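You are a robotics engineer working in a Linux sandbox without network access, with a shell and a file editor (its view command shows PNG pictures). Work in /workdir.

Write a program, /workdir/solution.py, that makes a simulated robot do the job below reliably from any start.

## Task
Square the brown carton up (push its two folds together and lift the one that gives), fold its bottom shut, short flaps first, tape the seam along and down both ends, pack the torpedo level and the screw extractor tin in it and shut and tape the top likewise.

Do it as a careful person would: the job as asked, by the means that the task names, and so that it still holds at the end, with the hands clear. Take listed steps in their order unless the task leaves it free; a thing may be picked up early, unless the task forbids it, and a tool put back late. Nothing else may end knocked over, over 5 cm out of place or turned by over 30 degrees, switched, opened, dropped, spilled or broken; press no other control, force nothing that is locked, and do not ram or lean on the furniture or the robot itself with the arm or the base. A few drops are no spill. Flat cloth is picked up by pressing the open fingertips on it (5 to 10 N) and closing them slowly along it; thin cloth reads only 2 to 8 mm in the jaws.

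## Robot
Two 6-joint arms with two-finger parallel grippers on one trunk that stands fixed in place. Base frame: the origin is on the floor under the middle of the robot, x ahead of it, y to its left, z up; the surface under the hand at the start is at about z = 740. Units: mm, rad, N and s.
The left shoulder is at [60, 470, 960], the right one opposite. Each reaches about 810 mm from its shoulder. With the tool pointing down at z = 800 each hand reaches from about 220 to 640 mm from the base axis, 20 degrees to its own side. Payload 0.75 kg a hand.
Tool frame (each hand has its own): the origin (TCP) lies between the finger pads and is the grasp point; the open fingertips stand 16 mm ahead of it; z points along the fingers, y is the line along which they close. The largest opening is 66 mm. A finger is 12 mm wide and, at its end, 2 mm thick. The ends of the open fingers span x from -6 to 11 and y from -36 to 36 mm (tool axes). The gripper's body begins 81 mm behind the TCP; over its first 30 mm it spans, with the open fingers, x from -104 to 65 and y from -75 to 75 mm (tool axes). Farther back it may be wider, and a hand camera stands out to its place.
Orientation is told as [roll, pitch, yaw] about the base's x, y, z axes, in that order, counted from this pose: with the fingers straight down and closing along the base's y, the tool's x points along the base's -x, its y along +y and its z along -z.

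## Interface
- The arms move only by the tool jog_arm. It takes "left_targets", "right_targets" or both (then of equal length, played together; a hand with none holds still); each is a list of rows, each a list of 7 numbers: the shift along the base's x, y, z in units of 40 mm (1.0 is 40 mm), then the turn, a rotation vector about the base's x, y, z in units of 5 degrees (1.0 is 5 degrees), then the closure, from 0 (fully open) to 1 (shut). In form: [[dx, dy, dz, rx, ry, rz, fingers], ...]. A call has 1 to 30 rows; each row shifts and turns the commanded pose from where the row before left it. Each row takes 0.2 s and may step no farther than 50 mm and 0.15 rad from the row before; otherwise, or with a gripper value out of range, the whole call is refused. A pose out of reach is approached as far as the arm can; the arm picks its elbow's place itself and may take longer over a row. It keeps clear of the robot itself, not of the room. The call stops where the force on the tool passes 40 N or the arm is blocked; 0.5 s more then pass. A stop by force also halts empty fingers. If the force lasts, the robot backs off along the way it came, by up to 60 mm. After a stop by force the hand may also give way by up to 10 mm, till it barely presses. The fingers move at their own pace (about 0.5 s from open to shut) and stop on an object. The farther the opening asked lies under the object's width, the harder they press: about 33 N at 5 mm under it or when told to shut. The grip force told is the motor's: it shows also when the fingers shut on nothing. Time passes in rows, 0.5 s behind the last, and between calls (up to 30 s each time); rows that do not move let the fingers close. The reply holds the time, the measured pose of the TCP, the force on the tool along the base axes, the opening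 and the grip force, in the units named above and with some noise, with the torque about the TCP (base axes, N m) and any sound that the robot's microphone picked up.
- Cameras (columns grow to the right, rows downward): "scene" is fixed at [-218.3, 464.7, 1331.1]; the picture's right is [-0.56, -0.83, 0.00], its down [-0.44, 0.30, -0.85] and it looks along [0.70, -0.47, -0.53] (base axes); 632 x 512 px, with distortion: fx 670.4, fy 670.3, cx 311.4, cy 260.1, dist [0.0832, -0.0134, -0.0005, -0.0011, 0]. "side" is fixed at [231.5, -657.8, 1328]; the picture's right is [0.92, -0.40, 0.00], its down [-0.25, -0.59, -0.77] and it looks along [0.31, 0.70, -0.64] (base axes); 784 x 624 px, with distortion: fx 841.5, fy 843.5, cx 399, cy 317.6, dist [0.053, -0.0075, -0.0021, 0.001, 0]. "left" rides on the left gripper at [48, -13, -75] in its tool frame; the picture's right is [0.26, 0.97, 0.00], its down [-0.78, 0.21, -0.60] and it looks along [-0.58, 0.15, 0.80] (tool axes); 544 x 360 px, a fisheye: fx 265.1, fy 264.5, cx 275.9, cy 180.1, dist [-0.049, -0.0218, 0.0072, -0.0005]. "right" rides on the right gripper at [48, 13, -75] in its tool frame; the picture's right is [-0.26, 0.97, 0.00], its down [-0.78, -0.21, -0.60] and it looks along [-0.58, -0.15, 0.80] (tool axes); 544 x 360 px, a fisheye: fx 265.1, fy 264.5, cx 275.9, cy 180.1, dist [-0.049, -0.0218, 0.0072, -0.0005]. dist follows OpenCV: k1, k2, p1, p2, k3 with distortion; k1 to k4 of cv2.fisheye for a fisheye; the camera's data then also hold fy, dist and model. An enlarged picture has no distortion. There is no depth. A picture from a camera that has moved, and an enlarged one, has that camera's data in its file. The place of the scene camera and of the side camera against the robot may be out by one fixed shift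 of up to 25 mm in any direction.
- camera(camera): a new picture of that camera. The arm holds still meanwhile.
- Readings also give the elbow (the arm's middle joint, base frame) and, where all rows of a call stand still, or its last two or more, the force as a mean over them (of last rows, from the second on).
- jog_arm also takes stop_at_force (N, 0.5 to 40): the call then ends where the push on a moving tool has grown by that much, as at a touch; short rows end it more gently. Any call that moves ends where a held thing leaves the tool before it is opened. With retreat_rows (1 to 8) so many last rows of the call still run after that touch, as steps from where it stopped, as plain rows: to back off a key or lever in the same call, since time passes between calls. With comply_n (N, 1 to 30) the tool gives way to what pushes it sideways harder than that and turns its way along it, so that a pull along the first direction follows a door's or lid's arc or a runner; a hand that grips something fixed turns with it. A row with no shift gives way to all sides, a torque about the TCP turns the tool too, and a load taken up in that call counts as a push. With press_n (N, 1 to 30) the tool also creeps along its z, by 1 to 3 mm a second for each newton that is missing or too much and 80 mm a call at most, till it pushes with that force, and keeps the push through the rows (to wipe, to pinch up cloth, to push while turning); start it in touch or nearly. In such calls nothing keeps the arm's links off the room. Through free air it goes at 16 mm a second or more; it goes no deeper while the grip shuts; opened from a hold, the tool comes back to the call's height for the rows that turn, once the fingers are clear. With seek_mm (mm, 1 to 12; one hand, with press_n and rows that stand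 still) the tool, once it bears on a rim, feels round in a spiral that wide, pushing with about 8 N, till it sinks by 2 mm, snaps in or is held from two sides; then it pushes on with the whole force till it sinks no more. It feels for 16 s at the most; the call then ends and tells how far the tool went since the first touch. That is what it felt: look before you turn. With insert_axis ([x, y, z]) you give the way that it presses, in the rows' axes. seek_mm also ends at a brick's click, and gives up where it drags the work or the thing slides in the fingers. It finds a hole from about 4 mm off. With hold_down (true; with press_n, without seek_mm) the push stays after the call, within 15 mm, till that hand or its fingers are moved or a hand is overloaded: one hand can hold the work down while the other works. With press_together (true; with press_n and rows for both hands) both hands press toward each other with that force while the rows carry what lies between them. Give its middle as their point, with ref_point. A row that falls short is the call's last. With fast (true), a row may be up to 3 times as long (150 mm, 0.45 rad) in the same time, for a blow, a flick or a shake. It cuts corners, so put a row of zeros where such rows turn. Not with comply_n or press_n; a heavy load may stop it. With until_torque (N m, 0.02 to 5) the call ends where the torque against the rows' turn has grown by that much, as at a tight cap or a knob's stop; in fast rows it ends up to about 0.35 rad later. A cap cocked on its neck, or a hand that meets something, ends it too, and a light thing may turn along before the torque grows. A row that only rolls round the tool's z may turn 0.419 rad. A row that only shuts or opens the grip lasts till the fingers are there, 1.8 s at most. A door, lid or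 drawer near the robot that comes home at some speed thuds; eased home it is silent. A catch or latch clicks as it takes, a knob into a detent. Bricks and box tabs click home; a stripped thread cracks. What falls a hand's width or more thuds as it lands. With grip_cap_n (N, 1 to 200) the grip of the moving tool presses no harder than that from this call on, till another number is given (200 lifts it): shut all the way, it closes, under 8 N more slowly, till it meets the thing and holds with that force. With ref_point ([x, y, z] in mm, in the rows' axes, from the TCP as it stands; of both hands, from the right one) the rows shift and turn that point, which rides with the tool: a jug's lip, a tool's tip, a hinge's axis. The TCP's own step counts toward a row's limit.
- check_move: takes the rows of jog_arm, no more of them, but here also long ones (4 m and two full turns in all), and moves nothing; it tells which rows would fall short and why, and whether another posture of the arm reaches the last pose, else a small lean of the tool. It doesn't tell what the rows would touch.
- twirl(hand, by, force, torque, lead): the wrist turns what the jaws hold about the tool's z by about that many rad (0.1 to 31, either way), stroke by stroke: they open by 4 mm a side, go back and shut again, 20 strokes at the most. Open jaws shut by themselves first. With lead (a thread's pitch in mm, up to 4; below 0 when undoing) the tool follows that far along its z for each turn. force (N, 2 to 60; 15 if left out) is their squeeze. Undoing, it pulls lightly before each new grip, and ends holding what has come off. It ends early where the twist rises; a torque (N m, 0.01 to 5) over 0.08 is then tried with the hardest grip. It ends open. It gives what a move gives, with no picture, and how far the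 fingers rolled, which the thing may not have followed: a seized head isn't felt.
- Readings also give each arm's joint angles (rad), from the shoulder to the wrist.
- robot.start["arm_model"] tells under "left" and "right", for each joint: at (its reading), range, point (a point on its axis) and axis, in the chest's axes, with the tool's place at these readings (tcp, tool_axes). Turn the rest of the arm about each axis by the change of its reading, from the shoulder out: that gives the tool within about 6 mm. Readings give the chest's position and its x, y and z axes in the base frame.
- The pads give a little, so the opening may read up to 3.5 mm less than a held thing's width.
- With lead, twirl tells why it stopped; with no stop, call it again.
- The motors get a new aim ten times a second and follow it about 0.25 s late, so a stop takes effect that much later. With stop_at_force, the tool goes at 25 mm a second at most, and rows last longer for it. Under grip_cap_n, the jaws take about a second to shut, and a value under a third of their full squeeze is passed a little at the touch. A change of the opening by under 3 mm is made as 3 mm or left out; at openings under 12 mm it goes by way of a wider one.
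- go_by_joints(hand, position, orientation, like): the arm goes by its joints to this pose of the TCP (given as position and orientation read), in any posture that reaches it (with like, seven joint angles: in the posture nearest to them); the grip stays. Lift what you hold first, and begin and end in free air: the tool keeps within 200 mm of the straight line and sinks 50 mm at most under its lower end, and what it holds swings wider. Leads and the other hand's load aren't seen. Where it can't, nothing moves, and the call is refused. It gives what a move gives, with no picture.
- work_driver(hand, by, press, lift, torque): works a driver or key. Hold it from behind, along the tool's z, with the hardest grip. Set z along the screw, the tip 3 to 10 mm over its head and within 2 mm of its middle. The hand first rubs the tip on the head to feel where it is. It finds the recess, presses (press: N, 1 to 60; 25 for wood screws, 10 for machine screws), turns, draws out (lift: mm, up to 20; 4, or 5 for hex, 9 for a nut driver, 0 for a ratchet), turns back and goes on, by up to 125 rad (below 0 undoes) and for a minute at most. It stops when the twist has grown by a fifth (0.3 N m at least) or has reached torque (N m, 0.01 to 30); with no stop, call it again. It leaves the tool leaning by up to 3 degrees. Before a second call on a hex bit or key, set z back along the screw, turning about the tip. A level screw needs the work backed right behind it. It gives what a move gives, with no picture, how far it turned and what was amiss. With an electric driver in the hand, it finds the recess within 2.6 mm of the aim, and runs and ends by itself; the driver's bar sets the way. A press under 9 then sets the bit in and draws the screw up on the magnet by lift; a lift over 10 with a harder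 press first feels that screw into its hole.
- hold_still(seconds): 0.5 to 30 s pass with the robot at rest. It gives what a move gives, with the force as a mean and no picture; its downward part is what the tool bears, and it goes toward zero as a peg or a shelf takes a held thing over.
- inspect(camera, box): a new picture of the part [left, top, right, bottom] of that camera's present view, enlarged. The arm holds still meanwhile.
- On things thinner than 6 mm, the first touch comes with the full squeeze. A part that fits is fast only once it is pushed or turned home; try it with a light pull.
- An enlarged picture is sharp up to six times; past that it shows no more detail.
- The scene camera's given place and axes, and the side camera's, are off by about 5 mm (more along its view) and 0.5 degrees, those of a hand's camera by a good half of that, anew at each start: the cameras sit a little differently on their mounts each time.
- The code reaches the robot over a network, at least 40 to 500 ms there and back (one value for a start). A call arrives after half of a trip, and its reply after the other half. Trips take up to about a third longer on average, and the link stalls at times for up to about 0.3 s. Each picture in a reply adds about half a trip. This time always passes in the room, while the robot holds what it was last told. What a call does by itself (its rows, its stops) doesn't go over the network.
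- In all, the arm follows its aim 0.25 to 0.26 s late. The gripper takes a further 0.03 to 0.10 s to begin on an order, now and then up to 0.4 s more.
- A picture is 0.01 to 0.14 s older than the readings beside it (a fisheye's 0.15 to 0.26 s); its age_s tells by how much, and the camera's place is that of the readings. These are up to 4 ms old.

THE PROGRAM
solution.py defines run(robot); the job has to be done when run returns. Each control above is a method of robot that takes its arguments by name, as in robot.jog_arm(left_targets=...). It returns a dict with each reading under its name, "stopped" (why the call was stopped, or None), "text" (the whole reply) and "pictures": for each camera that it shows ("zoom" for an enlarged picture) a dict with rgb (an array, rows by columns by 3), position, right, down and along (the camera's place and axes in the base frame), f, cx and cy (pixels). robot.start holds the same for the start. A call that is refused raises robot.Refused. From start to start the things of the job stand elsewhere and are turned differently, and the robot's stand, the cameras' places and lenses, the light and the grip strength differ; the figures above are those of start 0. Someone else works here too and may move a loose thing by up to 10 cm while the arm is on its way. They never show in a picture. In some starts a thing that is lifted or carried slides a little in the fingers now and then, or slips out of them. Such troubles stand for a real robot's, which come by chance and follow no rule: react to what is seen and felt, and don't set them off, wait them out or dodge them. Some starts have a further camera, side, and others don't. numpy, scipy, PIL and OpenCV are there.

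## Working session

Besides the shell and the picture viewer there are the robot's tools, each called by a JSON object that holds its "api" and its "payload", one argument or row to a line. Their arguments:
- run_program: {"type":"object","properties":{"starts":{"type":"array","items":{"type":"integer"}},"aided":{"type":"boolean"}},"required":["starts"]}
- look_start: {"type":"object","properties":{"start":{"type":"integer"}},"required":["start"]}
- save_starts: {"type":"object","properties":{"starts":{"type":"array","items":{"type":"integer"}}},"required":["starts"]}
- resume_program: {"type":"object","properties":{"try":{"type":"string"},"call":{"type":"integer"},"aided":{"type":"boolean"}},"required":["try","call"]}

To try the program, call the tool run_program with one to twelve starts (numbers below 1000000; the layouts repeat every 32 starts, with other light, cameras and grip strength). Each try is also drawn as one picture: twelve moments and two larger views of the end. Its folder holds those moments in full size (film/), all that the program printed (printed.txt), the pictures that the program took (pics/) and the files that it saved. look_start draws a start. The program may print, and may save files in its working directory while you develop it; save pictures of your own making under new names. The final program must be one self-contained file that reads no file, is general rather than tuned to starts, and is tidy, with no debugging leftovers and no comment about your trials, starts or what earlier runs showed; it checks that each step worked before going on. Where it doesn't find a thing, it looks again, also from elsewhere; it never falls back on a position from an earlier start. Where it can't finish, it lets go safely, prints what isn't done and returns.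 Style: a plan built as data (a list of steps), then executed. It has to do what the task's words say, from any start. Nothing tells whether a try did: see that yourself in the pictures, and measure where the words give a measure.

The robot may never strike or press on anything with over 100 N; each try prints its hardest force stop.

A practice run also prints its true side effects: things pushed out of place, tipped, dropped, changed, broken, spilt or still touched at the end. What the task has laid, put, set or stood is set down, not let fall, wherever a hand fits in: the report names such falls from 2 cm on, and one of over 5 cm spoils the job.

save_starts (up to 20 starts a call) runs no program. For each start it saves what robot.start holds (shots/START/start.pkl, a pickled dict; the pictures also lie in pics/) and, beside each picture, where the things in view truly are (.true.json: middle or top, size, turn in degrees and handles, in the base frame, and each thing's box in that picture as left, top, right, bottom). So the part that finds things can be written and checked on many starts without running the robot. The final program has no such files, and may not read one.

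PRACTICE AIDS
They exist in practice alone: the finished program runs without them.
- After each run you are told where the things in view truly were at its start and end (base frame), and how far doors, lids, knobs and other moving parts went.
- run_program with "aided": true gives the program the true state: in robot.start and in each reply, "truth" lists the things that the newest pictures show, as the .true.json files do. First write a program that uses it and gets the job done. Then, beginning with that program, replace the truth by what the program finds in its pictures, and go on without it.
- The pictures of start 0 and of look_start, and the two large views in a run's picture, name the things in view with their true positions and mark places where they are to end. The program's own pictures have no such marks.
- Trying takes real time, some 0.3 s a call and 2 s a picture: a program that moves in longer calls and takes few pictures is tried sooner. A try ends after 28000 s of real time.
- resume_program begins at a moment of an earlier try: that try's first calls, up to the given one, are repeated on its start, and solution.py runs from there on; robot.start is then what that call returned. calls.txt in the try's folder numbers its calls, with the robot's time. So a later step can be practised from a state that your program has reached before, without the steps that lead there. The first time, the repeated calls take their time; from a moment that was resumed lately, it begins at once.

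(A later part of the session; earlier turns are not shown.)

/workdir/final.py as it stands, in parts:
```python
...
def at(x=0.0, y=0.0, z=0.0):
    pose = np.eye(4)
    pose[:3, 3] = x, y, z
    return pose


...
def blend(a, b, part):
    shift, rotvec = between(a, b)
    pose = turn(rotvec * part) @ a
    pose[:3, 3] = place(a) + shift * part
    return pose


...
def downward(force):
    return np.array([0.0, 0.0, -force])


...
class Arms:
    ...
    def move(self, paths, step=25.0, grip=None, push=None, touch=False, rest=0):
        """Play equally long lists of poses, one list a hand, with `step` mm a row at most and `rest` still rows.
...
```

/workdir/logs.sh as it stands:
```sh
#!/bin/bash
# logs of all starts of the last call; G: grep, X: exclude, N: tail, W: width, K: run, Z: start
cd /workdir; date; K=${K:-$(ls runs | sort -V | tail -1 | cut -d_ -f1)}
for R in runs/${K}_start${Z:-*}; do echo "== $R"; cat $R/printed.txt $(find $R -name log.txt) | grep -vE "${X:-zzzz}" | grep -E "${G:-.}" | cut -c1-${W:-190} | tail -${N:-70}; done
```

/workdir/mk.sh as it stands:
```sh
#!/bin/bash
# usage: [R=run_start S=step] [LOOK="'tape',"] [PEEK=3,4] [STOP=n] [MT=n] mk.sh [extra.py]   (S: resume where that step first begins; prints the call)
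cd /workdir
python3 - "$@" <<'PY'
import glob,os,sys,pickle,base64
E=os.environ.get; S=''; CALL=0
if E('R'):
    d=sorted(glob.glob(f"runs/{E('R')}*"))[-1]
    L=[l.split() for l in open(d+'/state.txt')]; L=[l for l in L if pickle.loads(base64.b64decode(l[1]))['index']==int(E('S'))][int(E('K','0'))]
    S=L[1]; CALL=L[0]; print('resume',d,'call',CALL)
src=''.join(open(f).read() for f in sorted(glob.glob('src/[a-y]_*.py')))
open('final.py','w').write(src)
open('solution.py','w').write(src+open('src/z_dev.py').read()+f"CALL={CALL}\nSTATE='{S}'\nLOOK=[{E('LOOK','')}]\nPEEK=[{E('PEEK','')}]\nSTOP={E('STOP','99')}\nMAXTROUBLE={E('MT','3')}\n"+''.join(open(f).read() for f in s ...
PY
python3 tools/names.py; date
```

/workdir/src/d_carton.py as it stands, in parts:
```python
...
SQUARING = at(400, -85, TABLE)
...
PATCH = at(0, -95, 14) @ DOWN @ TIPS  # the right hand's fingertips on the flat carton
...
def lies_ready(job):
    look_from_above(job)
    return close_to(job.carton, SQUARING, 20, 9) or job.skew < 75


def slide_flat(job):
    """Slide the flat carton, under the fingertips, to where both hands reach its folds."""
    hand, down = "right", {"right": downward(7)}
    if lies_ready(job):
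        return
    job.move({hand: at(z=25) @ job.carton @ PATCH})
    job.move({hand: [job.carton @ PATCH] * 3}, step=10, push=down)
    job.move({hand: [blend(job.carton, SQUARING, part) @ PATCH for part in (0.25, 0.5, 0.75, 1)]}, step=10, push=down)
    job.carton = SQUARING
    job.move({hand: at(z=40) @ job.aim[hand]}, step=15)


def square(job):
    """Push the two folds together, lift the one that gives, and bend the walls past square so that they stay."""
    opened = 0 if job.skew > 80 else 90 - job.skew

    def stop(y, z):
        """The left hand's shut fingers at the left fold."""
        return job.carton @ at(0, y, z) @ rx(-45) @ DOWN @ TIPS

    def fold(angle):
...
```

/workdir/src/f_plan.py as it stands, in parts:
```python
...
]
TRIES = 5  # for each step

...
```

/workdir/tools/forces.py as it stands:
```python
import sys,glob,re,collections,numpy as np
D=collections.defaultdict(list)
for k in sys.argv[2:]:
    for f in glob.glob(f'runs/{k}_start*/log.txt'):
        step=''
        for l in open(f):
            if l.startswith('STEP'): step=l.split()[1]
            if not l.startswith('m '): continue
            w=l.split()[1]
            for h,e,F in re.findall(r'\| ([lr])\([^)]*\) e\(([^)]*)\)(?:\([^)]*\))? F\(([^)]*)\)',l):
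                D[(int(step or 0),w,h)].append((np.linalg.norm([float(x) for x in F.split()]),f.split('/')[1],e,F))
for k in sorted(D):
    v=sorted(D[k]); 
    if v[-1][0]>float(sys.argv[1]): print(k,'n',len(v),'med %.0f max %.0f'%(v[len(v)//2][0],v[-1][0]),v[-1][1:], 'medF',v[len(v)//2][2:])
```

```bash
cd /workdir; G='TROUBLE|END|CRASH|CHECK|Not done|UNSEEN|taped shut' N=30 W=170 K=092 ./logs.sh; python3 tools/forces.py 34 092 | cut -c1-170 | head -30; grep -h '  tape ' runs/092_start{33,47,53}/log.txt | tr '\n' ' ' | sed 's/  tape //g'
```

```text
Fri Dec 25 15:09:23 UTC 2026
== runs/092_start32
The carton is packed and taped shut.
END t=777/959 troubles 0
== runs/092_start33
TROUBLE stopped in row 6 (left hand): the held thing left the tool; the commanded pose is now the measured one
TROUBLE stopped in row 6 (left hand): the held thing left the tool; the commanded pose is now the measured one
TROUBLE stopped in row 6 (left hand): the held thing left the tool; the commanded pose is now the measured one
The carton is packed and taped shut.
END t=965/1128 troubles 3
== runs/092_start35
TROUBLE stopped in row 7 (right hand): the held thing left the tool; the commanded pose is now the measured one
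TROUBLE stopped in row 5 (left hand): the held thing left the tool; the commanded pose is now the measured one
TROUBLE stopped in row 6 (left hand): the held thing left the tool; the commanded pose is now the measured one
The carton is packed and taped shut.
END t=906/1094 troubles 3
== runs/092_start37
The carton is packed and taped shut.
END t=880/975 troubles 0
== runs/092_start38
CHECK FAILED
The carton is packed and taped shut.
END t=802/960 troubles 1
== runs/092_start39
The carton is packed and taped shut.
END t=793/1004 troubles 0
== runs/092_start41
The carton is packed and taped shut.
END t=835/962 troubles 0
== runs/092_start47
CHECK FAILED
The carton is packed and taped shut.
END t=1080/1240 troubles 1
== runs/092_start48
The carton is packed and taped shut.
END t=832/961 troubles 0
== runs/092_start51
TROUBLE stopped in row 6 (left hand): the held thing left the tool; the commanded pose is now the measured one
The carton is packed and taped shut.
END t=925/1073 troubles 1
== runs/092_start53
CHECK FAILED
CHECK FAILED
TROUBLE stopped in row 6 (left hand): the held thing left the tool; the commanded pose is now the measured one
The carton is packed and taped shut.
END t=1028/1151 troubles 3
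== runs/092_start56
The carton is packed and taped shut.
END t=952/1027 troubles 0
(6, 'short_flaps:12', 'r') n 12 med 25 max 35 ('092_start56', '11 -4 14', '-12 -31 12') medF ('4 -4 2', '-11 -23 0')
(8, 'long_flaps:29', 'l') n 34 med 24 max 36 ('092_start37', '7 3 0', '6 -16 32') medF ('6 3 0', '6 -11 21')
(14, 'turn_over:16', 'l') n 12 med 31 max 36 ('092_start39', '5 1 8', '-13 29 16') medF ('-1 -1 8', '-10 26 13')
(14, 'turn_over:16', 'r') n 12 med 30 max 36 ('092_start39', '8 -3 7', '-12 -31 13') medF ('6 -2 7', '-10 -26 12')
(18, 'swivel:9', 'l') n 36 med 31 max 35 ('092_start48', '-1 -1 -3', '-20 29 3') medF ('0 1 -5', '-16 27 0')
left .########### right ############ left ### right ### left ############ right ##.######### left ### right ### left .########### right ####.####### left ### right ### left ##########.. right ##.#.#####.. left ..# right ### left ############ right ##.#.####### left ### right ### left ..########## right ####.####### left ### right ### left ############ right ####.####### left ### right ### 
```

```bash
cd /workdir; for s in 38 47 53; do echo == $s; grep -B4 -A2 'CHECK FAILED' runs/092_start$s/log.txt | cut -c1-190; done
```

```text
== 38
m slide_flat:9 #71 | r(402 -180 805) e(2 0 -5) F(-1 -1 -7) w66
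m lies_ready:1 #72 | r(383 -178 973) e(3 2 0) F(0 0 -8) w66 | l(379 332 1040) e(-1 2 0) F(11 -5 4) w66
  see lies_ready:1 (392 -90 13 88 0 0 0 0) share 0.94 [0.9  0.98] n 222 cov 0.89
   true (392 -91) 13 z742 tilt 0 wall 2 bottom 0 0 0 0 top 0 0 0 0 #74
CHECK FAILED
   true (392 -91) 13 z742 tilt 0 wall 2 bottom 0 0 0 0 top 0 0 0 0 #75
Trouble in the step 'slide the flat carton into reach': the check shows that it has not worked
== 47
  tape left ##########..
  tape right ##.#.#####..
  tape left ..#
  tape right ###
CHECK FAILED
   true (409 -110) 63 wall 91 bottom 90 90 90 90 top 90 90 90 90 #415
Trouble in the step 'look the top's tape over': the check shows that it has not worked
== 53
m slide_flat:9 #87 | r(402 -178 807) e(2 2 -3) F(-2 -2 -8) w66
m lies_ready:1 #88 | r(382 -178 974) e(2 2 1) F(0 0 -7) w66 | l(380 331 1041) e(0 1 1) F(12 -5 6) w66
  see lies_ready:1 (395 -86 11 88 0 0 0 0) share 0.93 [0.88 0.98] n 216 cov 0.88
   true (396 -87) 11 z742 tilt 0 wall 2 bottom 0 0 0 0 top 0 0 0 0 #90
CHECK FAILED
   true (396 -87) 11 z742 tilt 0 wall 2 bottom 0 0 0 0 top 0 0 0 0 #91
Trouble in the step 'slide the flat carton into reach': the check shows that it has not worked
--
m slide_flat:9 #104 | r(401 -177 808) e(1 3 -2) F(1 0 -7) w66
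m lies_ready:1 #105 | r(386 -179 972) e(6 1 0) F(0 0 -7) w66 | l(378 331 1039) e(-2 1 -1) F(13 -6 3) w66
  see lies_ready:1 (390 -84 11 88 0 0 0 0) share 0.94 [0.91 0.97] n 220 cov 0.87
   true (391 -85) 11 z742 tilt 0 wall 2 bottom 0 0 0 0 top 0 0 0 0 #107
CHECK FAILED
   true (391 -85) 11 z742 tilt 0 wall 2 bottom 0 0 0 0 top 0 0 0 0 #108
Trouble in the step 'slide the flat carton into reach': the check shows that it has not worked
```

```bash
cd /workdir; for d in runs/08[478]_* runs/09[02]_*; do echo -n "${d#runs/} "; grep -E 'see (slide_flat:3/)?lies_ready' $d/log.txt | sed -E 's/.*\(([0-9]+) (-?[0-9]+) (-?[0-9]+) .*/(\1 \2 \3)/' | uniq | tr '\n' ' '; echo; done | awk 'NF>4' | cut -c1-120; grep 'slide_flat' runs/092_start53/log.txt | cut -c1-150
```

```text
084_start0 (394 6 5) (401 -80 0) 
084_start12 (434 -95 -7) (415 -87 -3) 
084_start17 (427 -177 -16) (405 -85 0) 
084_start21 (472 -161 19) (394 -90 10) (401 -85 2) 
084_start26 (387 -226 7) (406 -88 0) 
084_start27 (420 -66 0) (406 -81 0) (414 -44 -3) (401 -82 0) 
084_start3 (419 -2 -2) (400 -82 0) 
084_start30 (391 -118 0) (407 -89 0) 
084_start5 (367 -64 -13) (399 -79 0) 
084_start7 (325 -73 17) (400 -76 1) 
087_start1 (373 -113 0) (403 -84 0) 
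087_start13 (436 -73 -10) (406 -80 -1) 
087_start15 (481 -163 12) (402 -87 2) 
087_start16 (450 -200 -19) (406 -90 -1) 
087_start17 (428 -177 -16) (411 -90 -1) 
087_start18 (418 -215 5) (407 -87 0) 
087_start2 (477 -96 -3) (405 -86 0) 
087_start4 (393 -196 -3) (410 -89 -1) 
087_start6 (464 -215 22) (392 -92 13) (393 -87 8) 
087_start8 (459 -105 -4) (403 -85 0) 
087_start9 (475 -71 14) (405 -87 1) 
088_start11 (430 -107 0) (405 -84 1) 
088_start13 (436 -73 -10) (405 -79 -1) 
088_start15 (482 -164 12) (402 -87 4) 
088_start20 (430 -94 -10) (415 -84 -6) 
088_start22 (467 -167 2) (405 -86 0) 
088_start23 (471 -61 0) (402 -83 1) 
088_start25 (433 -126 0) (405 -87 0) 
088_start28 (416 -116 0) (406 -85 1) 
088_start29 (357 -51 -12) (396 -75 0) 
088_start31 (394 -139 13) (404 -86 2) 
090_start10 (378 -210 0) (406 -88 1) 
090_start13 (435 -74 -10) (404 -84 -1) 
090_start14 (296 -70 6) (397 -78 1) 
090_start2 (477 -96 -3) (401 -88 0) 
090_start20 (430 -94 -10) (430 -93 -10) (405 -85 -3) 
090_start29 (357 -51 -12) (399 -79 0) 
090_start4 (394 -196 -3) (406 -88 0) 
092_start32 (394 6 5) (399 -81 0) 
092_start33 (374 -112 0) (402 -84 0) 
092_start35 (418 -3 -2) (400 -79 1) 
092_start37 (367 -65 -13) (397 -77 0) 
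092_start38 (464 -216 23) (392 -90 13) (393 -91 13) (392 -90 13) (398 -85 5) 
092_start39 (324 -74 17) (400 -79 1) 
092_start41 (474 -71 14) (404 -84 1) 
092_start47 (480 -164 12) (402 -88 2) 
092_start48 (450 -200 -19) (409 -89 0) 
092_start51 (361 -140 -1) (404 -85 0) 
092_start53 (471 -159 19) (395 -86 11) (390 -84 11) (391 -84 11) (390 -84 11) (398 -84 3) 
092_start56 (423 -163 0) (407 -87 -1) 
m slide_flat:3/lies_ready:1 #81 | r(483 -247 972) e(0 2 -1) F(-15 -10 -4) w66 | l(384 327 1049) e(4 -3 9) F(13 -4 4) w66
  see slide_flat:3/lies_ready:1 (471 -159 19 88 0 0 0 0) share 0.93 [0.87 0.98] n 190 cov 0.80
m slide_flat:5 #84 | r(495 -256 796) e(-6 -7 1) F(2 2 4) w66
m slide_flat:6 #85 | r(501 -250 770) e(-1 -1 0) F(-16 -10 19) w66
m slide_flat:7 #86 | r(405 -184 771) e(5 -4 1) F(12 6 7) w65
m slide_flat:9 #87 | r(402 -178 807) e(2 2 -3) F(-2 -2 -8) w66
m slide_flat:3/lies_ready:1 #95 | l(381 201 1068) e(1 1 -2) F(-1 0 4) w66 | r(382 -280 1070) e(2 0 0) F(12 3 5) w66
  see slide_flat:3/lies_ready:1 (395 -86 11 88 0 0 0 0) share 0.92 [0.88 0.97] n 278 cov 0.82
m slide_flat:3/lies_ready:1 #98 | r(394 -176 972) e(0 3 -1) F(-9 -9 -4) w66 | l(382 328 1042) e(2 -2 2) F(1 0 -7) w66
  see slide_flat:3/lies_ready:1 (395 -86 11 88 0 0 0 0) share 0.93 [0.9  0.97] n 199 cov 0.86
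m slide_flat:5 #101 | r(411 -185 793) e(-3 -6 -2) F(1 3 4) w66
m slide_flat:6 #102 | r(412 -180 770) e(-2 0 0) F(-8 -7 16) w65
m slide_flat:7 #103 | r(402 -181 771) e(2 -1 1) F(13 7 6) w66
m slide_flat:9 #104 | r(401 -177 808) e(1 3 -2) F(1 0 -7) w66
m slide_flat:3/lies_ready:1 #112 | l(382 201 1069) e(2 1 -1) F(1 0 5) w66 | r(382 -282 1070) e(2 -2 0) F(13 2 4) w66
  see slide_flat:3/lies_ready:1 (391 -84 11 88 0 0 0 0) share 0.92 [0.88 0.98] n 271 cov 0.83
m slide_flat:3/lies_ready:1 #115 | r(389 -174 972) e(-1 3 -1) F(-11 -11 -4) w66 | l(381 329 1041) e(1 -1 1) F(0 0 -7) w66
  see slide_flat:3/lies_ready:1 (390 -84 11 88 0 0 0 0) share 0.94 [0.91 0.98] n 200 cov 0.87
m slide_flat:5 #118 | r(403 -182 795) e(-6 -5 0) F(2 2 4) w66
m slide_flat:6 #119 | r(409 -178 770) e(0 -1 0) F(-10 -8 20) w66
m slide_flat:7 #120 | r(404 -180 771) e(4 0 1) F(10 5 5) w66
m slide_flat:9 #121 | r(402 -178 806) e(2 2 -4) F(-2 -2 -7) w66
```

```bash
cd /workdir; grep -n 'STEP' runs/092_start47/log.txt | tail -16 | cut -c1-100; awk '/STEP 21/{n++} n==1' runs/092_start47/log.txt | grep -E '^m tape|gun |true' | head -40 | cut -c1-190
```

```text
285:STEP 16 pack the level t=565/649
306:STEP 17 fold the top's short flaps t=601/696
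328:STEP 18 turn the carton to tape its top t=637/737
345:STEP 19 fold the top's long flaps t=660/767
366:STEP 20 take the tape gun for the top t=700/816
375:STEP 21 tape the top t=721/843
405:STEP 22 lay the tape gun down after the top t=801/958
414:STEP 23 look the top's tape over t=826/982
435:STEP 18 turn the carton to tape its top t=866/1014
445:STEP 19 fold the top's long flaps t=876/1028
456:STEP 20 take the tape gun for the top t=893/1045
465:STEP 21 tape the top t=914/1073
495:STEP 22 lay the tape gun down after the top t=994/1171
504:STEP 23 look the top's tape over t=1019/1195
517:STEP 24 put the tape gun back in its place t=1045/1213
531:STEP 25 bring the hands clear t=1068/1233
m tape:16 #369 | r(599 -401 1322) e(21 -4 -8) F(3 0 -11) w22
m tape:16 #370 | r(510 -398 1192) e(-10 0 1)(-1 7 1) F(1 1 -11) w22
m tape:16 #371 | r(566 -186 1083) e(-4 1 4) F(-6 -3 -4) w22
  gun (-3 0 -2 52) 0.89/68 -> inhand (3 0 -4)(0 2 0)
   true (409 -110) 63 z792 tilt 90 wall 91 bottom 90 90 90 90 top 90 90 90 90 | inhand (6 -3 -4)(0 2 0) roller (9 -160 43) lean 6 side 3 steer 1 #372
m tape:20 #373 | r(587 -208 978) e(-4 -3 -1) F(2 0 2) w22
m tape:21 #374 | r(583 -199 974) e(0 1 -5) F(17 6 -1) w22
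m tape:23 #375 | r(552 -177 964) e(-17 16 -15)(-1 2 3) F(27 4 -4) w25 TEXT heard: rip
m tape:24 #376 | r(556 -170 1012) e(-14 22 -9)(0 1 4) F(5 -1 -13) w25
m tape:26 #377 | r(555 -166 1064) e(-15 27 0)(1 2 2) F(-10 -4 -12) w22 TEXT heard: snap, rip
m tape:27 #378 | r(551 -170 1053) e(6 2 -7) F(22 9 1) w22
m tape:28 #379 | r(541 -175 1043) e(-4 -3 0) F(14 4 13) w22 TEXT heard: rip
m tape:31 #380 | r(459 -130 1032) e(-9 0 -6) F(13 6 10) w23 TEXT heard: rip, rip, rip
m tape:32 #381 | l(295 -32 916) e(0 0 -9) F(4 -15 -3) w66
m tape:33 #382 | l(410 6 911) e(0 2 4) F(-16 12 0) w66
m tape:34 #383 | l(404 -26 864) e(-2 -1 2) F(-10 10 4) w66
m tape:35 #384 | l(404 -28 864) e(-2 -3 2) F(-2 2 14) w66
m tape:35 #385 | l(404 -28 864) e(-2 -3 1) F(0 0 16) w66
m tape:35 #386 | l(403 -28 864) e(-3 -3 1) F(6 -5 19) w66
m tape:35 #387 | l(403 -29 864) e(-3 -3 1) F(9 -6 23) w66
m tape:36 #389 | r(169 33 976) e(-13 -2 -12)(-3 1 3) F(3 -15 -3) w22
m tape:37 #390 | r(154 46 1004) e(-4 -2 16) F(4 -16 -4) w22
m tape:38 #391 | r(159 47 970) e(0 -1 1) F(2 -13 -2) w22
m tape:39 #392 | r(186 35 957) e(14 -8 -12) F(-6 18 -9) w23
m tape:40 #393 | r(189 37 916) e(14 -12 -11)(-1 0 -3) F(-6 -6 0) w24 TEXT heard: snap
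m tape:41 #394 | r(235 10 968) e(5 -3 -4) F(-5 18 -4) w24
m tape:42 #395 | r(183 33 1093) e(-1 4 -2) F(1 -16 -11) w23
m tape:44 #396 | l(404 -28 913) e(-2 -2 -9) F(-2 0 -6) w66
m tape:45 #397 | l(383 329 1055) e(3 -1 15) F(13 -6 3) w66
STEP 22 lay the tape gun down after the top t=801/958
  find e gun (662 -588) 12 w22 ['0.70/60', '0.53/33', '0.12/8', '0.28/19', '0.36/35', '0.54/34'] err (-1 0) 0.2 tilt 0
m taped:3 #414 | l(270 -40 928) e(-1 -2 -8) F(1 2 -8) w66 | r(512 -212 908) e(0 -1 -8) F(20 11 1) w65
   true (409 -110) 63 wall 91 bottom 90 90 90 90 top 90 90 90 90 #414
   true (409 -110) 63 wall 91 bottom 90 90 90 90 top 90 90 90 90 #415
   true (409 -110) 63 z792 tilt 90 wall 91 bottom 90 90 90 90 top 90 90 90 90 #423
   true (409 -110) 63 z792 tilt 90 wall 91 bottom 90 90 90 90 top 90 90 90 90 #426
   true (409 -110) 63 z792 tilt 90 wall 91 bottom 90 90 90 90 top 90 90 90 90 #429
   true (409 -110) 63 z792 tilt 90 wall 91 bottom 90 90 90 90 top 90 90 90 90 #432
   true (409 -110) 63 z792 tilt 90 wall 91 bottom 90 90 90 90 top 90 90 90 90 #439
STEP 20 take the tape gun for the top t=893/1045
```

```bash
cd /workdir; python3 - <<'E'
import sys
sys.path.insert(0,'tools'); from sub import sub
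s=open('src/d_carton.py').read()
a=s.index('def slide_flat(job):'); b=s.index('def square(job):')
s=s[:a]+'''def slide_flat(job):
    """Slide the flat carton to where both hands reach its folds: with the fingertips on its middle, then on its right end to turn it."""
    hand, down = "right", {"right": downward(7)}
    for patch in (PATCH, at(y=-145) @ PATCH):
        if lies_ready(job):
            return
        job.move({hand: at(z=25) @ job.carton @ patch})
        job.move({hand: [job.carton @ patch] * 3}, step=10, push=down)
        job.move({hand: [blend(job.carton, SQUARING, part) @ patch for part in (0.25, 0.5, 0.75, 1)]}, step=10, push=down)
        job.carton = SQUARING
        job.move({hand: at(z=40) @ job.aim[hand]}, step=15)


'''+s[b:]
open('src/d_carton.py','w').write(s)
sub('f_plan.py','TRIES = 5','TRIES = 6')
E
MT=8 ./mk.sh
```

```text
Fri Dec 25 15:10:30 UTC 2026
```

{"api": "run_program", "payload": {
  "starts": [40,43,44,49,50,54,55,57,58,59,62,70],
  "aided": true
}}

```text
start 40: the program ran to its end; ended at 850 s after 453 calls; force stops 0; side effects: none; picture: runs/093_start40/film.png
truly, at the start (base frame, mm): brown carton middle [455.0, -105.0, 742.0], turned -94.0 degrees; torpedo level middle [411.0, 160.0, 759.0], turned 34.0 degrees; brown carton inside top [411.0, -102.0, 828.0], turned -94.0 degrees; screw extractor tin middle [650.0, 223.0, 755.0], turned 102.0 degrees; brown carton back wall middle [445.0, -275.0, 752.0], turned to 178.0 degrees (shut 90.0, open 0.0); brown carton back bottom flap middle [351.0, -269.0, 752.0], turned to 0.0 degrees (shut 90.0, open 0.0); brown carton right wall middle [442.0, -310.0, 745.0], turned to 2.0 degrees (shut 90.0, open 0.0); brown carton right bottom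 flap middle [353.0, -304.0, 745.0], turned to -0.0 degrees (shut 90.0, open 0.0); brown carton front bottom flap middle [362.0, -99.0, 742.0], turned to 0.0 degrees (shut 90.0, open 0.0); brown carton left wall middle [458.0, -70.0, 749.0], turned to 2.0 degrees (shut 90.0, open 0.0); brown carton left bottom flap middle [368.0, -64.0, 749.0], turned to 0.0 degrees (shut 90.0, open 0.0); brown carton back top flap middle [538.0, -281.0, 752.0], turned to 0.0 degrees (shut 90.0, open 0.0); brown carton right top flap middle [532.0, -315.0, 745.0], turned to -0.0 degrees (shut 90.0, open 0.0); brown carton front top flap middle [549.0, -111.0, 742.0], turned to 0.0 degrees (shut 90.0, open 0.0); brown carton left top flap middle [547.0, -76.0, 749.0], turned to 0.0 degrees (shut 90.0, open 0.0); red tape gun middle [478.0, -534.0, 769.0], turned -1.0 degrees
truly, at the end (base frame, mm): brown carton middle [449.0, -36.0, 792.0], turned -26.0 degrees; torpedo level middle [411.0, -80.0, 766.0], turned -27.0 degrees; brown carton inside top [411.0, -114.0, 748.0], turned -26.0 degrees; screw extractor tin middle [376.0, -134.0, 761.0], turned 155.0 degrees; brown carton back top flap middle [393.0, -153.0, 843.0], turned to 90.0 degrees (shut 90.0, open 0.0); brown carton back wall middle [374.0, -192.0, 792.0], turned to 90.7 degrees (shut 90.0, open 0.0); brown carton right top flap middle [482.0, -149.0, 839.0], turned to 90.1 degrees (shut 90.0, open 0.0); brown carton left top flap middle [341.0, -79.0, 839.0], turned to 90.0 degrees (shut 90.0, open 0.0); brown carton front top flap middle [430.0, -74.0, 843.0], turned to 90.3 degrees (shut 90.0, open 0.0); brown carton right wall middle [521.0, -168.0, 792.0], turned to 89.3 degrees (shut 90.0, open 0.0); brown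 carton back bottom flap middle [393.0, -153.0, 742.0], turned to 90.0 degrees (shut 90.0, open 0.0); brown carton right bottom flap middle [482.0, -149.0, 745.0], turned to 89.8 degrees (shut 90.0, open 0.0); red tape gun middle [483.0, -534.0, 769.0], turned -2.0 degrees; brown carton left wall middle [302.0, -60.0, 792.0], turned to 89.3 degrees (shut 90.0, open 0.0); brown carton left bottom flap middle [341.0, -79.0, 745.0], turned to 89.7 degrees (shut 90.0, open 0.0); brown carton front bottom flap middle [430.0, -74.0, 742.0], turned to 90.0 degrees (shut 90.0, open 0.0)
truly, parts that move: brown carton back wall turns from 90 (shut) to 0 (open) degrees: 178 at the start, 45 to 178 on the way, 90.7 at the end; brown carton back bottom flap turns from 90 (shut) to 0 (open) degrees: 0 at the start, 0 to 90.3 on the way, 90 at the end; brown carton right wall turns from 90 (shut) to 0 (open) degrees: 2 at the start, 2 to 135 on the way, 89.3 at the end; brown carton right bottom flap turns from 90 (shut) to 0 (open) degrees: -0 at the start, -0 to 158.8 on the way, 89.8 at the end; brown carton front bottom flap turns from 90 (shut) to 0 (open) degrees: 0 at the start, 0 to 90.3 on the way, 90 at the end; brown carton left wall turns from 90 (shut) to 0 (open) degrees: 2 at the start, 2 to 135 on the way, 89.3 at the end; brown carton left bottom flap turns from 90 (shut) to 0 (open) degrees: 0 at the start, 0 to 126.7 on the way, 89.7 at the end; brown carton back top flap turns from 90 (shut) to 0 (open) degrees: 0 at the start, -1.1 to 90.3 on the way, 90 at the end

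start 43: the program ran to its end; ended at 842 s after 417 calls; force stops 0; side effects: none; picture: runs/093_start43/film.png
truly, at the start (base frame, mm): brown carton middle [433.0, -107.0, 742.0], turned -90.0 degrees; torpedo level middle [401.0, 202.0, 759.0], turned -78.0 degrees; brown carton inside top [389.0, -107.0, 828.0], turned -90.0 degrees; screw extractor tin middle [536.0, 162.0, 755.0], turned 58.0 degrees; brown carton back bottom flap middle [340.0, -277.0, 752.0], turned to 0.0 degrees (shut 90.0, open 0.0); brown carton back wall middle [433.0, -277.0, 752.0], turned to 178.0 degrees (shut 90.0, open 0.0); brown carton right bottom flap middle [344.0, -312.0, 745.0], turned to -0.0 degrees (shut 90.0, open 0.0); brown carton front bottom flap middle [339.0, -107.0, 742.0], turned to 0.0 degrees (shut 90.0, open 0.0); brown carton right wall middle [434.0, -312.0, 745.0], turned to 2.0 degrees (shut 90.0, open 0.0); brown carton left bottom flap middle [343.0, -72.0, 749.0], turned to 0.0 degrees (shut 90.0, open 0.0); brown carton left wall middle [433.0, -72.0, 749.0], turned to 2.0 degrees (shut 90.0, open 0.0); brown carton back top flap middle [527.0, -277.0, 752.0], turned to 0.0 degrees (shut 90.0, open 0.0); brown carton right top flap middle [523.0, -312.0, 745.0], turned to -0.0 degrees (shut 90.0, open 0.0); brown carton front top flap middle [527.0, -107.0, 742.0], turned to 0.0 degrees (shut 90.0, open 0.0); brown carton left top flap middle [523.0, -72.0, 749.0], turned to 0.0 degrees (shut 90.0, open 0.0); red tape gun middle [464.0, -513.0, 769.0], turned 5.0 degrees
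truly, at the end (base frame, mm): brown carton middle [452.0, -32.0, 792.0], turned -25.0 degrees; torpedo level middle [410.0, -76.0, 766.0], turned -25.0 degrees; brown carton inside top [416.0, -110.0, 748.0], turned -25.0 degrees; screw extractor tin middle [384.0, -135.0, 762.0], turned -24.0 degrees; brown carton back top flap middle [393.0, -148.0, 843.0], turned to 90.1 degrees (shut 90.0, open 0.0); brown carton back wall middle [375.0, -187.0, 792.0], turned to 88.6 degrees (shut 90.0, open 0.0); brown carton right top flap middle [485.0, -141.0, 839.0], turned to 90.0 degrees (shut 90.0, open 0.0); brown carton left top flap middle [342.0, -77.0, 839.0], turned to 90.0 degrees (shut 90.0, open 0.0); brown carton front top flap middle [434.0, -71.0, 843.0], turned to 90.3 degrees (shut 90.0, open 0.0); brown carton right wall middle [524.0, -161.0, 792.0], turned to 91.4 degrees (shut 90.0, open 0.0); red tape gun middle [466.0, -513.0, 769.0], turned 4.0 degrees; brown carton back bottom flap middle [393.0, -148.0, 742.0], turned to 90.0 degrees (shut 90.0, open 0.0); brown carton right bottom flap middle [485.0, -141.0, 745.0], turned to 89.8 degrees (shut 90.0, open 0.0); brown carton left wall middle [303.0, -58.0, 792.0], turned to 91.4 degrees (shut 90.0, open 0.0); brown carton left bottom flap middle [342.0, -77.0, 745.0], turned to 89.8 degrees (shut 90.0, open 0.0); brown carton front bottom flap middle [434.0, -71.0, 742.0], turned to 90.0 degrees (shut 90.0, open 0.0)
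truly, parts that move: brown carton back bottom flap turns from 90 (shut) to 0 (open) degrees: 0 at the start, -2.1 to 90.3 on the way, 90 at the end; brown carton back wall turns from 90 (shut) to 0 (open) degrees: 178 at the start, 45 to 178 on the way, 88.6 at the end; brown carton right bottom flap turns from 90 (shut) to 0 (open) degrees: -0 at the start, -0 to 163.4 on the way, 89.8 at the end; brown carton front bottom flap turns from 90 (shut) to 0 (open) degrees: 0 at the start, -1.5 to 90.3 on the way, 90 at the end; brown carton right wall turns from 90 (shut) to 0 (open) degrees: 2 at the start, 2 to 135 on the way, 91.4 at the end; brown carton left bottom flap turns from 90 (shut) to 0 (open) degrees: 0 at the start, 0 to 125.4 on the way, 89.8 at the end; brown carton left wall turns from 90 (shut) to 0 (open) degrees: 2 at the start, 2 to 135 on the way, 91.4 at the end; brown carton back top flap turns from 90 (shut) to 0 (open) degrees: 0 at the start, -2 to 90.6 on the way, 90.1 at the end

start 44: the program ran to its end; ended at 1054 s after 513 calls; force stops 0; side effects: none; picture: runs/093_start44/film.png
truly, at the start (base frame, mm): brown carton middle [429.0, -98.0, 742.0], turned -97.0 degrees; torpedo level middle [390.0, 160.0, 759.0], turned -95.0 degrees; brown carton inside top [385.0, -93.0, 828.0], turned -97.0 degrees; screw extractor tin middle [630.0, 112.0, 755.0], turned 15.0 degrees; brown carton left bottom flap middle [344.0, -52.0, 749.0], turned to 0.0 degrees (shut 90.0, open 0.0); brown carton front bottom flap middle [336.0, -86.0, 742.0], turned to 0.0 degrees (shut 90.0, open 0.0); brown carton left wall middle [434.0, -64.0, 749.0], turned to 2.0 degrees (shut 90.0, open 0.0); brown carton back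 bottom flap middle [314.0, -255.0, 752.0], turned to 0.0 degrees (shut 90.0, open 0.0); brown carton back wall middle [407.0, -267.0, 752.0], turned to 178.0 degrees (shut 90.0, open 0.0); brown carton right bottom flap middle [313.0, -290.0, 745.0], turned to -0.0 degrees (shut 90.0, open 0.0); brown carton left top flap middle [523.0, -75.0, 749.0], turned to 0.0 degrees (shut 90.0, open 0.0); brown carton right wall middle [402.0, -302.0, 745.0], turned to 2.0 degrees (shut 90.0, open 0.0); brown carton front top flap middle [522.0, -111.0, 742.0], turned to 0.0 degrees (shut 90.0, open 0.0); brown carton back top flap middle [500.0, -279.0, 752.0], turned to 0.0 degrees (shut 90.0, open 0.0); brown carton right top flap middle [492.0, -313.0, 745.0], turned to -0.0 degrees (shut 90.0, open 0.0)
truly, at the end (base frame, mm): brown carton middle [446.0, -33.0, 792.0], turned -26.0 degrees; brown carton back top flap middle [387.0, -149.0, 843.0], turned to 90.0 degrees (shut 90.0, open 0.0); brown carton back wall middle [368.0, -187.0, 792.0], turned to 89.0 degrees (shut 90.0, open 0.0); brown carton right top flap middle [478.0, -143.0, 839.0], turned to 90.0 degrees (shut 90.0, open 0.0); brown carton left top flap middle [336.0, -77.0, 839.0], turned to 90.0 degrees (shut 90.0, open 0.0); brown carton front top flap middle [428.0, -71.0, 843.0], turned to 90.3 degrees (shut 90.0, open 0.0); brown carton right wall middle [517.0, -163.0, 792.0], turned to 91.0 degrees (shut 90.0, open 0.0); brown carton left wall middle [297.0, -57.0, 792.0], turned to 91.0 degrees (shut 90.0, open 0.0); red tape gun middle [523.0, -552.0, 769.0], turned 14.0 degrees
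truly, parts that move: brown carton left bottom flap turns from 90 (shut) to 0 (open) degrees: 0 at the start, 0 to 136.9 on the way, 89.8 at the end; brown carton front bottom flap turns from 90 (shut) to 0 (open) degrees: 0 at the start, -11.8 to 90.5 on the way, 90 at the end; brown carton left wall turns from 90 (shut) to 0 (open) degrees: 2 at the start, 2 to 135 on the way, 91 at the end; brown carton back bottom flap turns from 90 (shut) to 0 (open) degrees: 0 at the start, -13.8 to 90.4 on the way, 90 at the end; brown carton back wall turns from 90 (shut) to 0 (open) degrees: 178 at the start, 45 to 178 on the way, 89 at the end; brown carton right bottom flap turns from 90 (shut) to 0 (open) degrees: -0 at the start, -0 to 167 on the way, 89.8 at the end; brown carton left top flap turns from 90 (shut) to 0 (open) degrees: 0 at the start, 0 to 124 on the way, 90 at the end; brown carton right wall turns from 90 (shut) to 0 (open) degrees: 2 at the start, 2 to 135 on the way, 91 at the end

start 49: the program ran to its end; ended at 842 s after 430 calls; force stops 0; side effects: none; picture: runs/093_start49/film.png
truly, at the start (base frame, mm): brown carton middle [424.0, -177.0, 742.0], turned -106.0 degrees; torpedo level middle [433.0, 144.0, 759.0], turned -107.0 degrees; brown carton inside top [381.0, -165.0, 828.0], turned -106.0 degrees; screw extractor tin middle [291.0, 65.0, 755.0], turned 74.0 degrees; brown carton back wall middle [378.0, -340.0, 752.0], turned to 178.0 degrees (shut 90.0, open 0.0); brown carton back top flap middle [468.0, -366.0, 752.0], turned to 0.0 degrees (shut 90.0, open 0.0); brown carton right wall middle [368.0, -374.0, 745.0], turned to 2.0 degrees (shut 90.0, open 0.0); brown carton right top flap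 middle [455.0, -399.0, 745.0], turned to -0.0 degrees (shut 90.0, open 0.0); brown carton front top flap middle [514.0, -203.0, 742.0], turned to 0.0 degrees (shut 90.0, open 0.0); brown carton back bottom flap middle [287.0, -315.0, 752.0], turned to 0.0 degrees (shut 90.0, open 0.0); brown carton left wall middle [434.0, -143.0, 749.0], turned to 2.0 degrees (shut 90.0, open 0.0); brown carton left top flap middle [520.0, -168.0, 749.0], turned to 0.0 degrees (shut 90.0, open 0.0); brown carton right bottom flap middle [282.0, -350.0, 745.0], turned to -0.0 degrees (shut 90.0, open 0.0); brown carton front bottom flap middle [334.0, -151.0, 742.0], turned to 0.0 degrees (shut 90.0, open 0.0); brown carton left bottom flap middle [347.0, -119.0, 749.0], turned to 0.0 degrees (shut 90.0, open 0.0); red tape gun middle [409.0, -575.0, 769.0], turned 2.0 degrees
truly, at the end (base frame, mm): brown carton middle [447.0, -32.0, 792.0], turned -26.0 degrees; torpedo level middle [411.0, -81.0, 766.0], turned -27.0 degrees; screw extractor tin middle [381.0, -133.0, 762.0], turned -27.0 degrees; brown carton back top flap middle [385.0, -148.0, 843.0], turned to 90.1 degrees (shut 90.0, open 0.0); brown carton back wall middle [367.0, -186.0, 792.0], turned to 88.5 degrees (shut 90.0, open 0.0); brown carton right top flap middle [478.0, -143.0, 839.0], turned to 90.0 degrees (shut 90.0, open 0.0); brown carton left top flap middle [335.0, -76.0, 839.0], turned to 90.0 degrees (shut 90.0, open 0.0); brown carton front top flap middle [428.0, -71.0, 843.0], turned to 90.3 degrees (shut 90.0, open 0.0); brown carton right wall middle [516.0, -163.0, 792.0], turned to 91.5 degrees (shut 90.0, open 0.0); brown carton back bottom flap middle [385.0, -148.0, 742.0], turned to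 90.0 degrees (shut 90.0, open 0.0); brown carton right bottom flap middle [478.0, -143.0, 745.0], turned to 89.8 degrees (shut 90.0, open 0.0); red tape gun middle [410.0, -579.0, 769.0], turned 2.0 degrees; brown carton left wall middle [297.0, -56.0, 792.0], turned to 91.5 degrees (shut 90.0, open 0.0); brown carton left bottom flap middle [335.0, -76.0, 745.0], turned to 89.8 degrees (shut 90.0, open 0.0); brown carton front bottom flap middle [428.0, -71.0, 742.0], turned to 90.0 degrees (shut 90.0, open 0.0); leaflet middle [752.0, -205.0, 873.0], turned -95.0 degrees
truly, parts that move: brown carton back wall turns from 90 (shut) to 0 (open) degrees: 178 at the start, 45 to 178 on the way, 88.5 at the end; brown carton back top flap turns from 90 (shut) to 0 (open) degrees: 0 at the start, -0.6 to 90.3 on the way, 90.1 at the end; brown carton right wall turns from 90 (shut) to 0 (open) degrees: 2 at the start, 2 to 135 on the way, 91.5 at the end; brown carton right top flap turns from 90 (shut) to 0 (open) degrees: -0 at the start, -0 to 160 on the way, 90 at the end; brown carton front top flap turns from 90 (shut) to 0 (open) degrees: 0 at the start, -1.9 to 90.3 on the way, 90.3 at the end; brown carton back bottom flap turns from 90 (shut) to 0 (open) degrees: 0 at the start, -1.8 to 90.3 on the way, 90 at the end; brown carton left wall turns from 90 (shut) to 0 (open) degrees: 2 at the start, 2 to 135 on the way, 91.5 at the end; brown carton left top flap turns from 90 (shut) to 0 (open) degrees: 0 at the start, 0 to 128.4 on the way, 90 at the end

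start 50: the program ran to its end; ended at 1163 s after 613 calls; force stops 0; side effects: none; picture: runs/093_start50/film.png
truly, at the start (base frame, mm): brown carton middle [429.0, -217.0, 742.0], turned -88.0 degrees; torpedo level middle [480.0, 122.0, 759.0], turned 180.0 degrees; brown carton inside top [384.0, -219.0, 828.0], turned -88.0 degrees; screw extractor tin middle [451.0, -19.0, 755.0], turned 116.0 degrees; brown carton back wall middle [436.0, -387.0, 752.0], turned to 178.0 degrees (shut 90.0, open 0.0); brown carton back bottom flap middle [342.0, -391.0, 752.0], turned to 0.0 degrees (shut 90.0, open 0.0); brown carton right wall middle [438.0, -422.0, 745.0], turned to 2.0 degrees (shut 90.0, open 0.0); brown carton right bottom flap middle [348.0, -426.0, 745.0], turned to -0.0 degrees (shut 90.0, open 0.0); brown carton back top flap middle [530.0, -383.0, 752.0], turned to 0.0 degrees (shut 90.0, open 0.0); brown carton right top flap middle [527.0, -418.0, 745.0], turned to -0.0 degrees (shut 90.0, open 0.0); brown carton front bottom flap middle [335.0, -221.0, 742.0], turned to 0.0 degrees (shut 90.0, open 0.0); brown carton left wall middle [428.0, -182.0, 749.0], turned to 2.0 degrees (shut 90.0, open 0.0); brown carton left bottom flap middle [338.0, -186.0, 749.0], turned to 0.0 degrees (shut 90.0, open 0.0); brown carton front top flap middle [523.0, -213.0, 742.0], turned to 0.0 degrees (shut 90.0, open 0.0); brown carton left top flap middle [517.0, -178.0, 749.0], turned to 0.0 degrees (shut 90.0, open 0.0); red tape gun middle [514.0, -613.0, 769.0], turned 5.0 degrees
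truly, at the end (base frame, mm): brown carton middle [456.0, -28.0, 792.0], turned -25.0 degrees; brown carton back top flap middle [401.0, -146.0, 843.0], turned to 90.1 degrees (shut 90.0, open 0.0); brown carton back wall middle [383.0, -186.0, 792.0], turned to 89.8 degrees (shut 90.0, open 0.0); brown carton right top flap middle [491.0, -139.0, 839.0], turned to 90.0 degrees (shut 90.0, open 0.0); brown carton left top flap middle [348.0, -74.0, 839.0], turned to 90.0 degrees (shut 90.0, open 0.0); brown carton front top flap middle [438.0, -67.0, 843.0], turned to 90.3 degrees (shut 90.0, open 0.0); brown carton right wall middle [531.0, -158.0, 792.0], turned to 90.2 degrees (shut 90.0, open 0.0); brown carton back bottom flap middle [401.0, -146.0, 742.0], turned to 90.0 degrees (shut 90.0, open 0.0); brown carton right bottom flap middle [491.0, -139.0, 745.0], turned to 89.8 degrees (shut 90.0, open 0.0); brown carton left wall middle [309.0, -56.0, 792.0], turned to 90.2 degrees (shut 90.0, open 0.0); brown carton left bottom flap middle [348.0, -74.0, 745.0], turned to 89.7 degrees (shut 90.0, open 0.0); brown carton front bottom flap middle [438.0, -67.0, 742.0], turned to 90.0 degrees (shut 90.0, open 0.0); red tape gun middle [519.0, -612.0, 769.0], turned 4.0 degrees
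truly, parts that move: brown carton back wall turns from 90 (shut) to 0 (open) degrees: 178 at the start, 45 to 178 on the way, 89.8 at the end; brown carton back bottom flap turns from 90 (shut) to 0 (open) degrees: 0 at the start, -0.8 to 90.3 on the way, 90 at the end; brown carton right wall turns from 90 (shut) to 0 (open) degrees: 2 at the start, 2 to 135 on the way, 90.2 at the end; brown carton right bottom flap turns from 90 (shut) to 0 (open) degrees: -0 at the start, -0 to 160.4 on the way, 89.8 at the end; brown carton back top flap turns from 90 (shut) to 0 (open) degrees: 0 at the start, -2.6 to 90.3 on the way, 90.1 at the end; brown carton right top flap turns from 90 (shut) to 0 (open) degrees: -0 at the start, -0 to 158.7 on the way, 90 at the end; brown carton front bottom flap turns from 90 (shut) to 0 (open) degrees: 0 at the start, -1.5 to 90.3 on the way, 90 at the end; brown carton left wall turns from 90 (shut) to 0 (open) degrees: 2 at the start, 2 to 135 on the way, 90.2 at the end

start 54: the program ran to its end; ended at 778 s after 402 calls; force stops 0; side effects: none; picture: runs/093_start54/film.png
truly, at the start (base frame, mm): torpedo level middle [379.0, 9.0, 759.0], turned -163.0 degrees; brown carton inside top [416.0, -169.0, 828.0], turned -88.0 degrees; screw extractor tin middle [427.0, 105.0, 755.0], turned -178.0 degrees; brown carton front bottom flap middle [367.0, -170.0, 742.0], turned to 0.0 degrees (shut 90.0, open 0.0); brown carton left bottom flap middle [369.0, -135.0, 749.0], turned to 0.0 degrees (shut 90.0, open 0.0); brown carton back bottom flap middle [372.0, -340.0, 752.0], turned to 0.0 degrees (shut 90.0, open 0.0); brown carton left wall middle [459.0, -132.0, 749.0], turned to 2.0 degrees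 (shut 90.0, open 0.0); brown carton back wall middle [465.0, -337.0, 752.0], turned to 178.0 degrees (shut 90.0, open 0.0); brown carton right bottom flap middle [376.0, -375.0, 745.0], turned to -0.0 degrees (shut 90.0, open 0.0); brown carton right wall middle [466.0, -373.0, 745.0], turned to 2.0 degrees (shut 90.0, open 0.0); brown carton left top flap middle [549.0, -130.0, 749.0], turned to 0.0 degrees (shut 90.0, open 0.0); brown carton front top flap middle [554.0, -165.0, 742.0], turned to 0.0 degrees (shut 90.0, open 0.0); brown carton back top flap middle [559.0, -335.0, 752.0], turned to 0.0 degrees (shut 90.0, open 0.0); brown carton right top flap middle [556.0, -370.0, 745.0], turned to -0.0 degrees (shut 90.0, open 0.0)
truly, at the end (base frame, mm): brown carton middle [444.0, -34.0, 792.0], turned -26.0 degrees; torpedo level middle [402.0, -77.0, 766.0], turned 153.0 degrees; brown carton inside top [406.0, -112.0, 748.0], turned -26.0 degrees; screw extractor tin middle [372.0, -132.0, 761.0], turned 154.0 degrees; brown carton back top flap middle [384.0, -150.0, 843.0], turned to 90.0 degrees (shut 90.0, open 0.0); brown carton back wall middle [365.0, -188.0, 792.0], turned to 89.0 degrees (shut 90.0, open 0.0); brown carton right top flap middle [475.0, -145.0, 839.0], turned to 90.0 degrees (shut 90.0, open 0.0); brown carton left top flap middle [333.0, -77.0, 839.0], turned to 90.0 degrees (shut 90.0, open 0.0); brown carton front top flap middle [425.0, -73.0, 843.0], turned to 90.3 degrees (shut 90.0, open 0.0); brown carton right wall middle [514.0, -165.0, 792.0], turned to 91.0 degrees (shut 90.0, open 0.0); brown carton back bottom flap middle [384.0, -150.0, 742.0], turned to 90.0 degrees (shut 90.0, open 0.0); brown carton right bottom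 flap middle [475.0, -145.0, 745.0], turned to 89.8 degrees (shut 90.0, open 0.0); brown carton left wall middle [295.0, -58.0, 792.0], turned to 91.0 degrees (shut 90.0, open 0.0); brown carton left bottom flap middle [333.0, -77.0, 745.0], turned to 89.8 degrees (shut 90.0, open 0.0); brown carton front bottom flap middle [425.0, -73.0, 742.0], turned to 90.0 degrees (shut 90.0, open 0.0)
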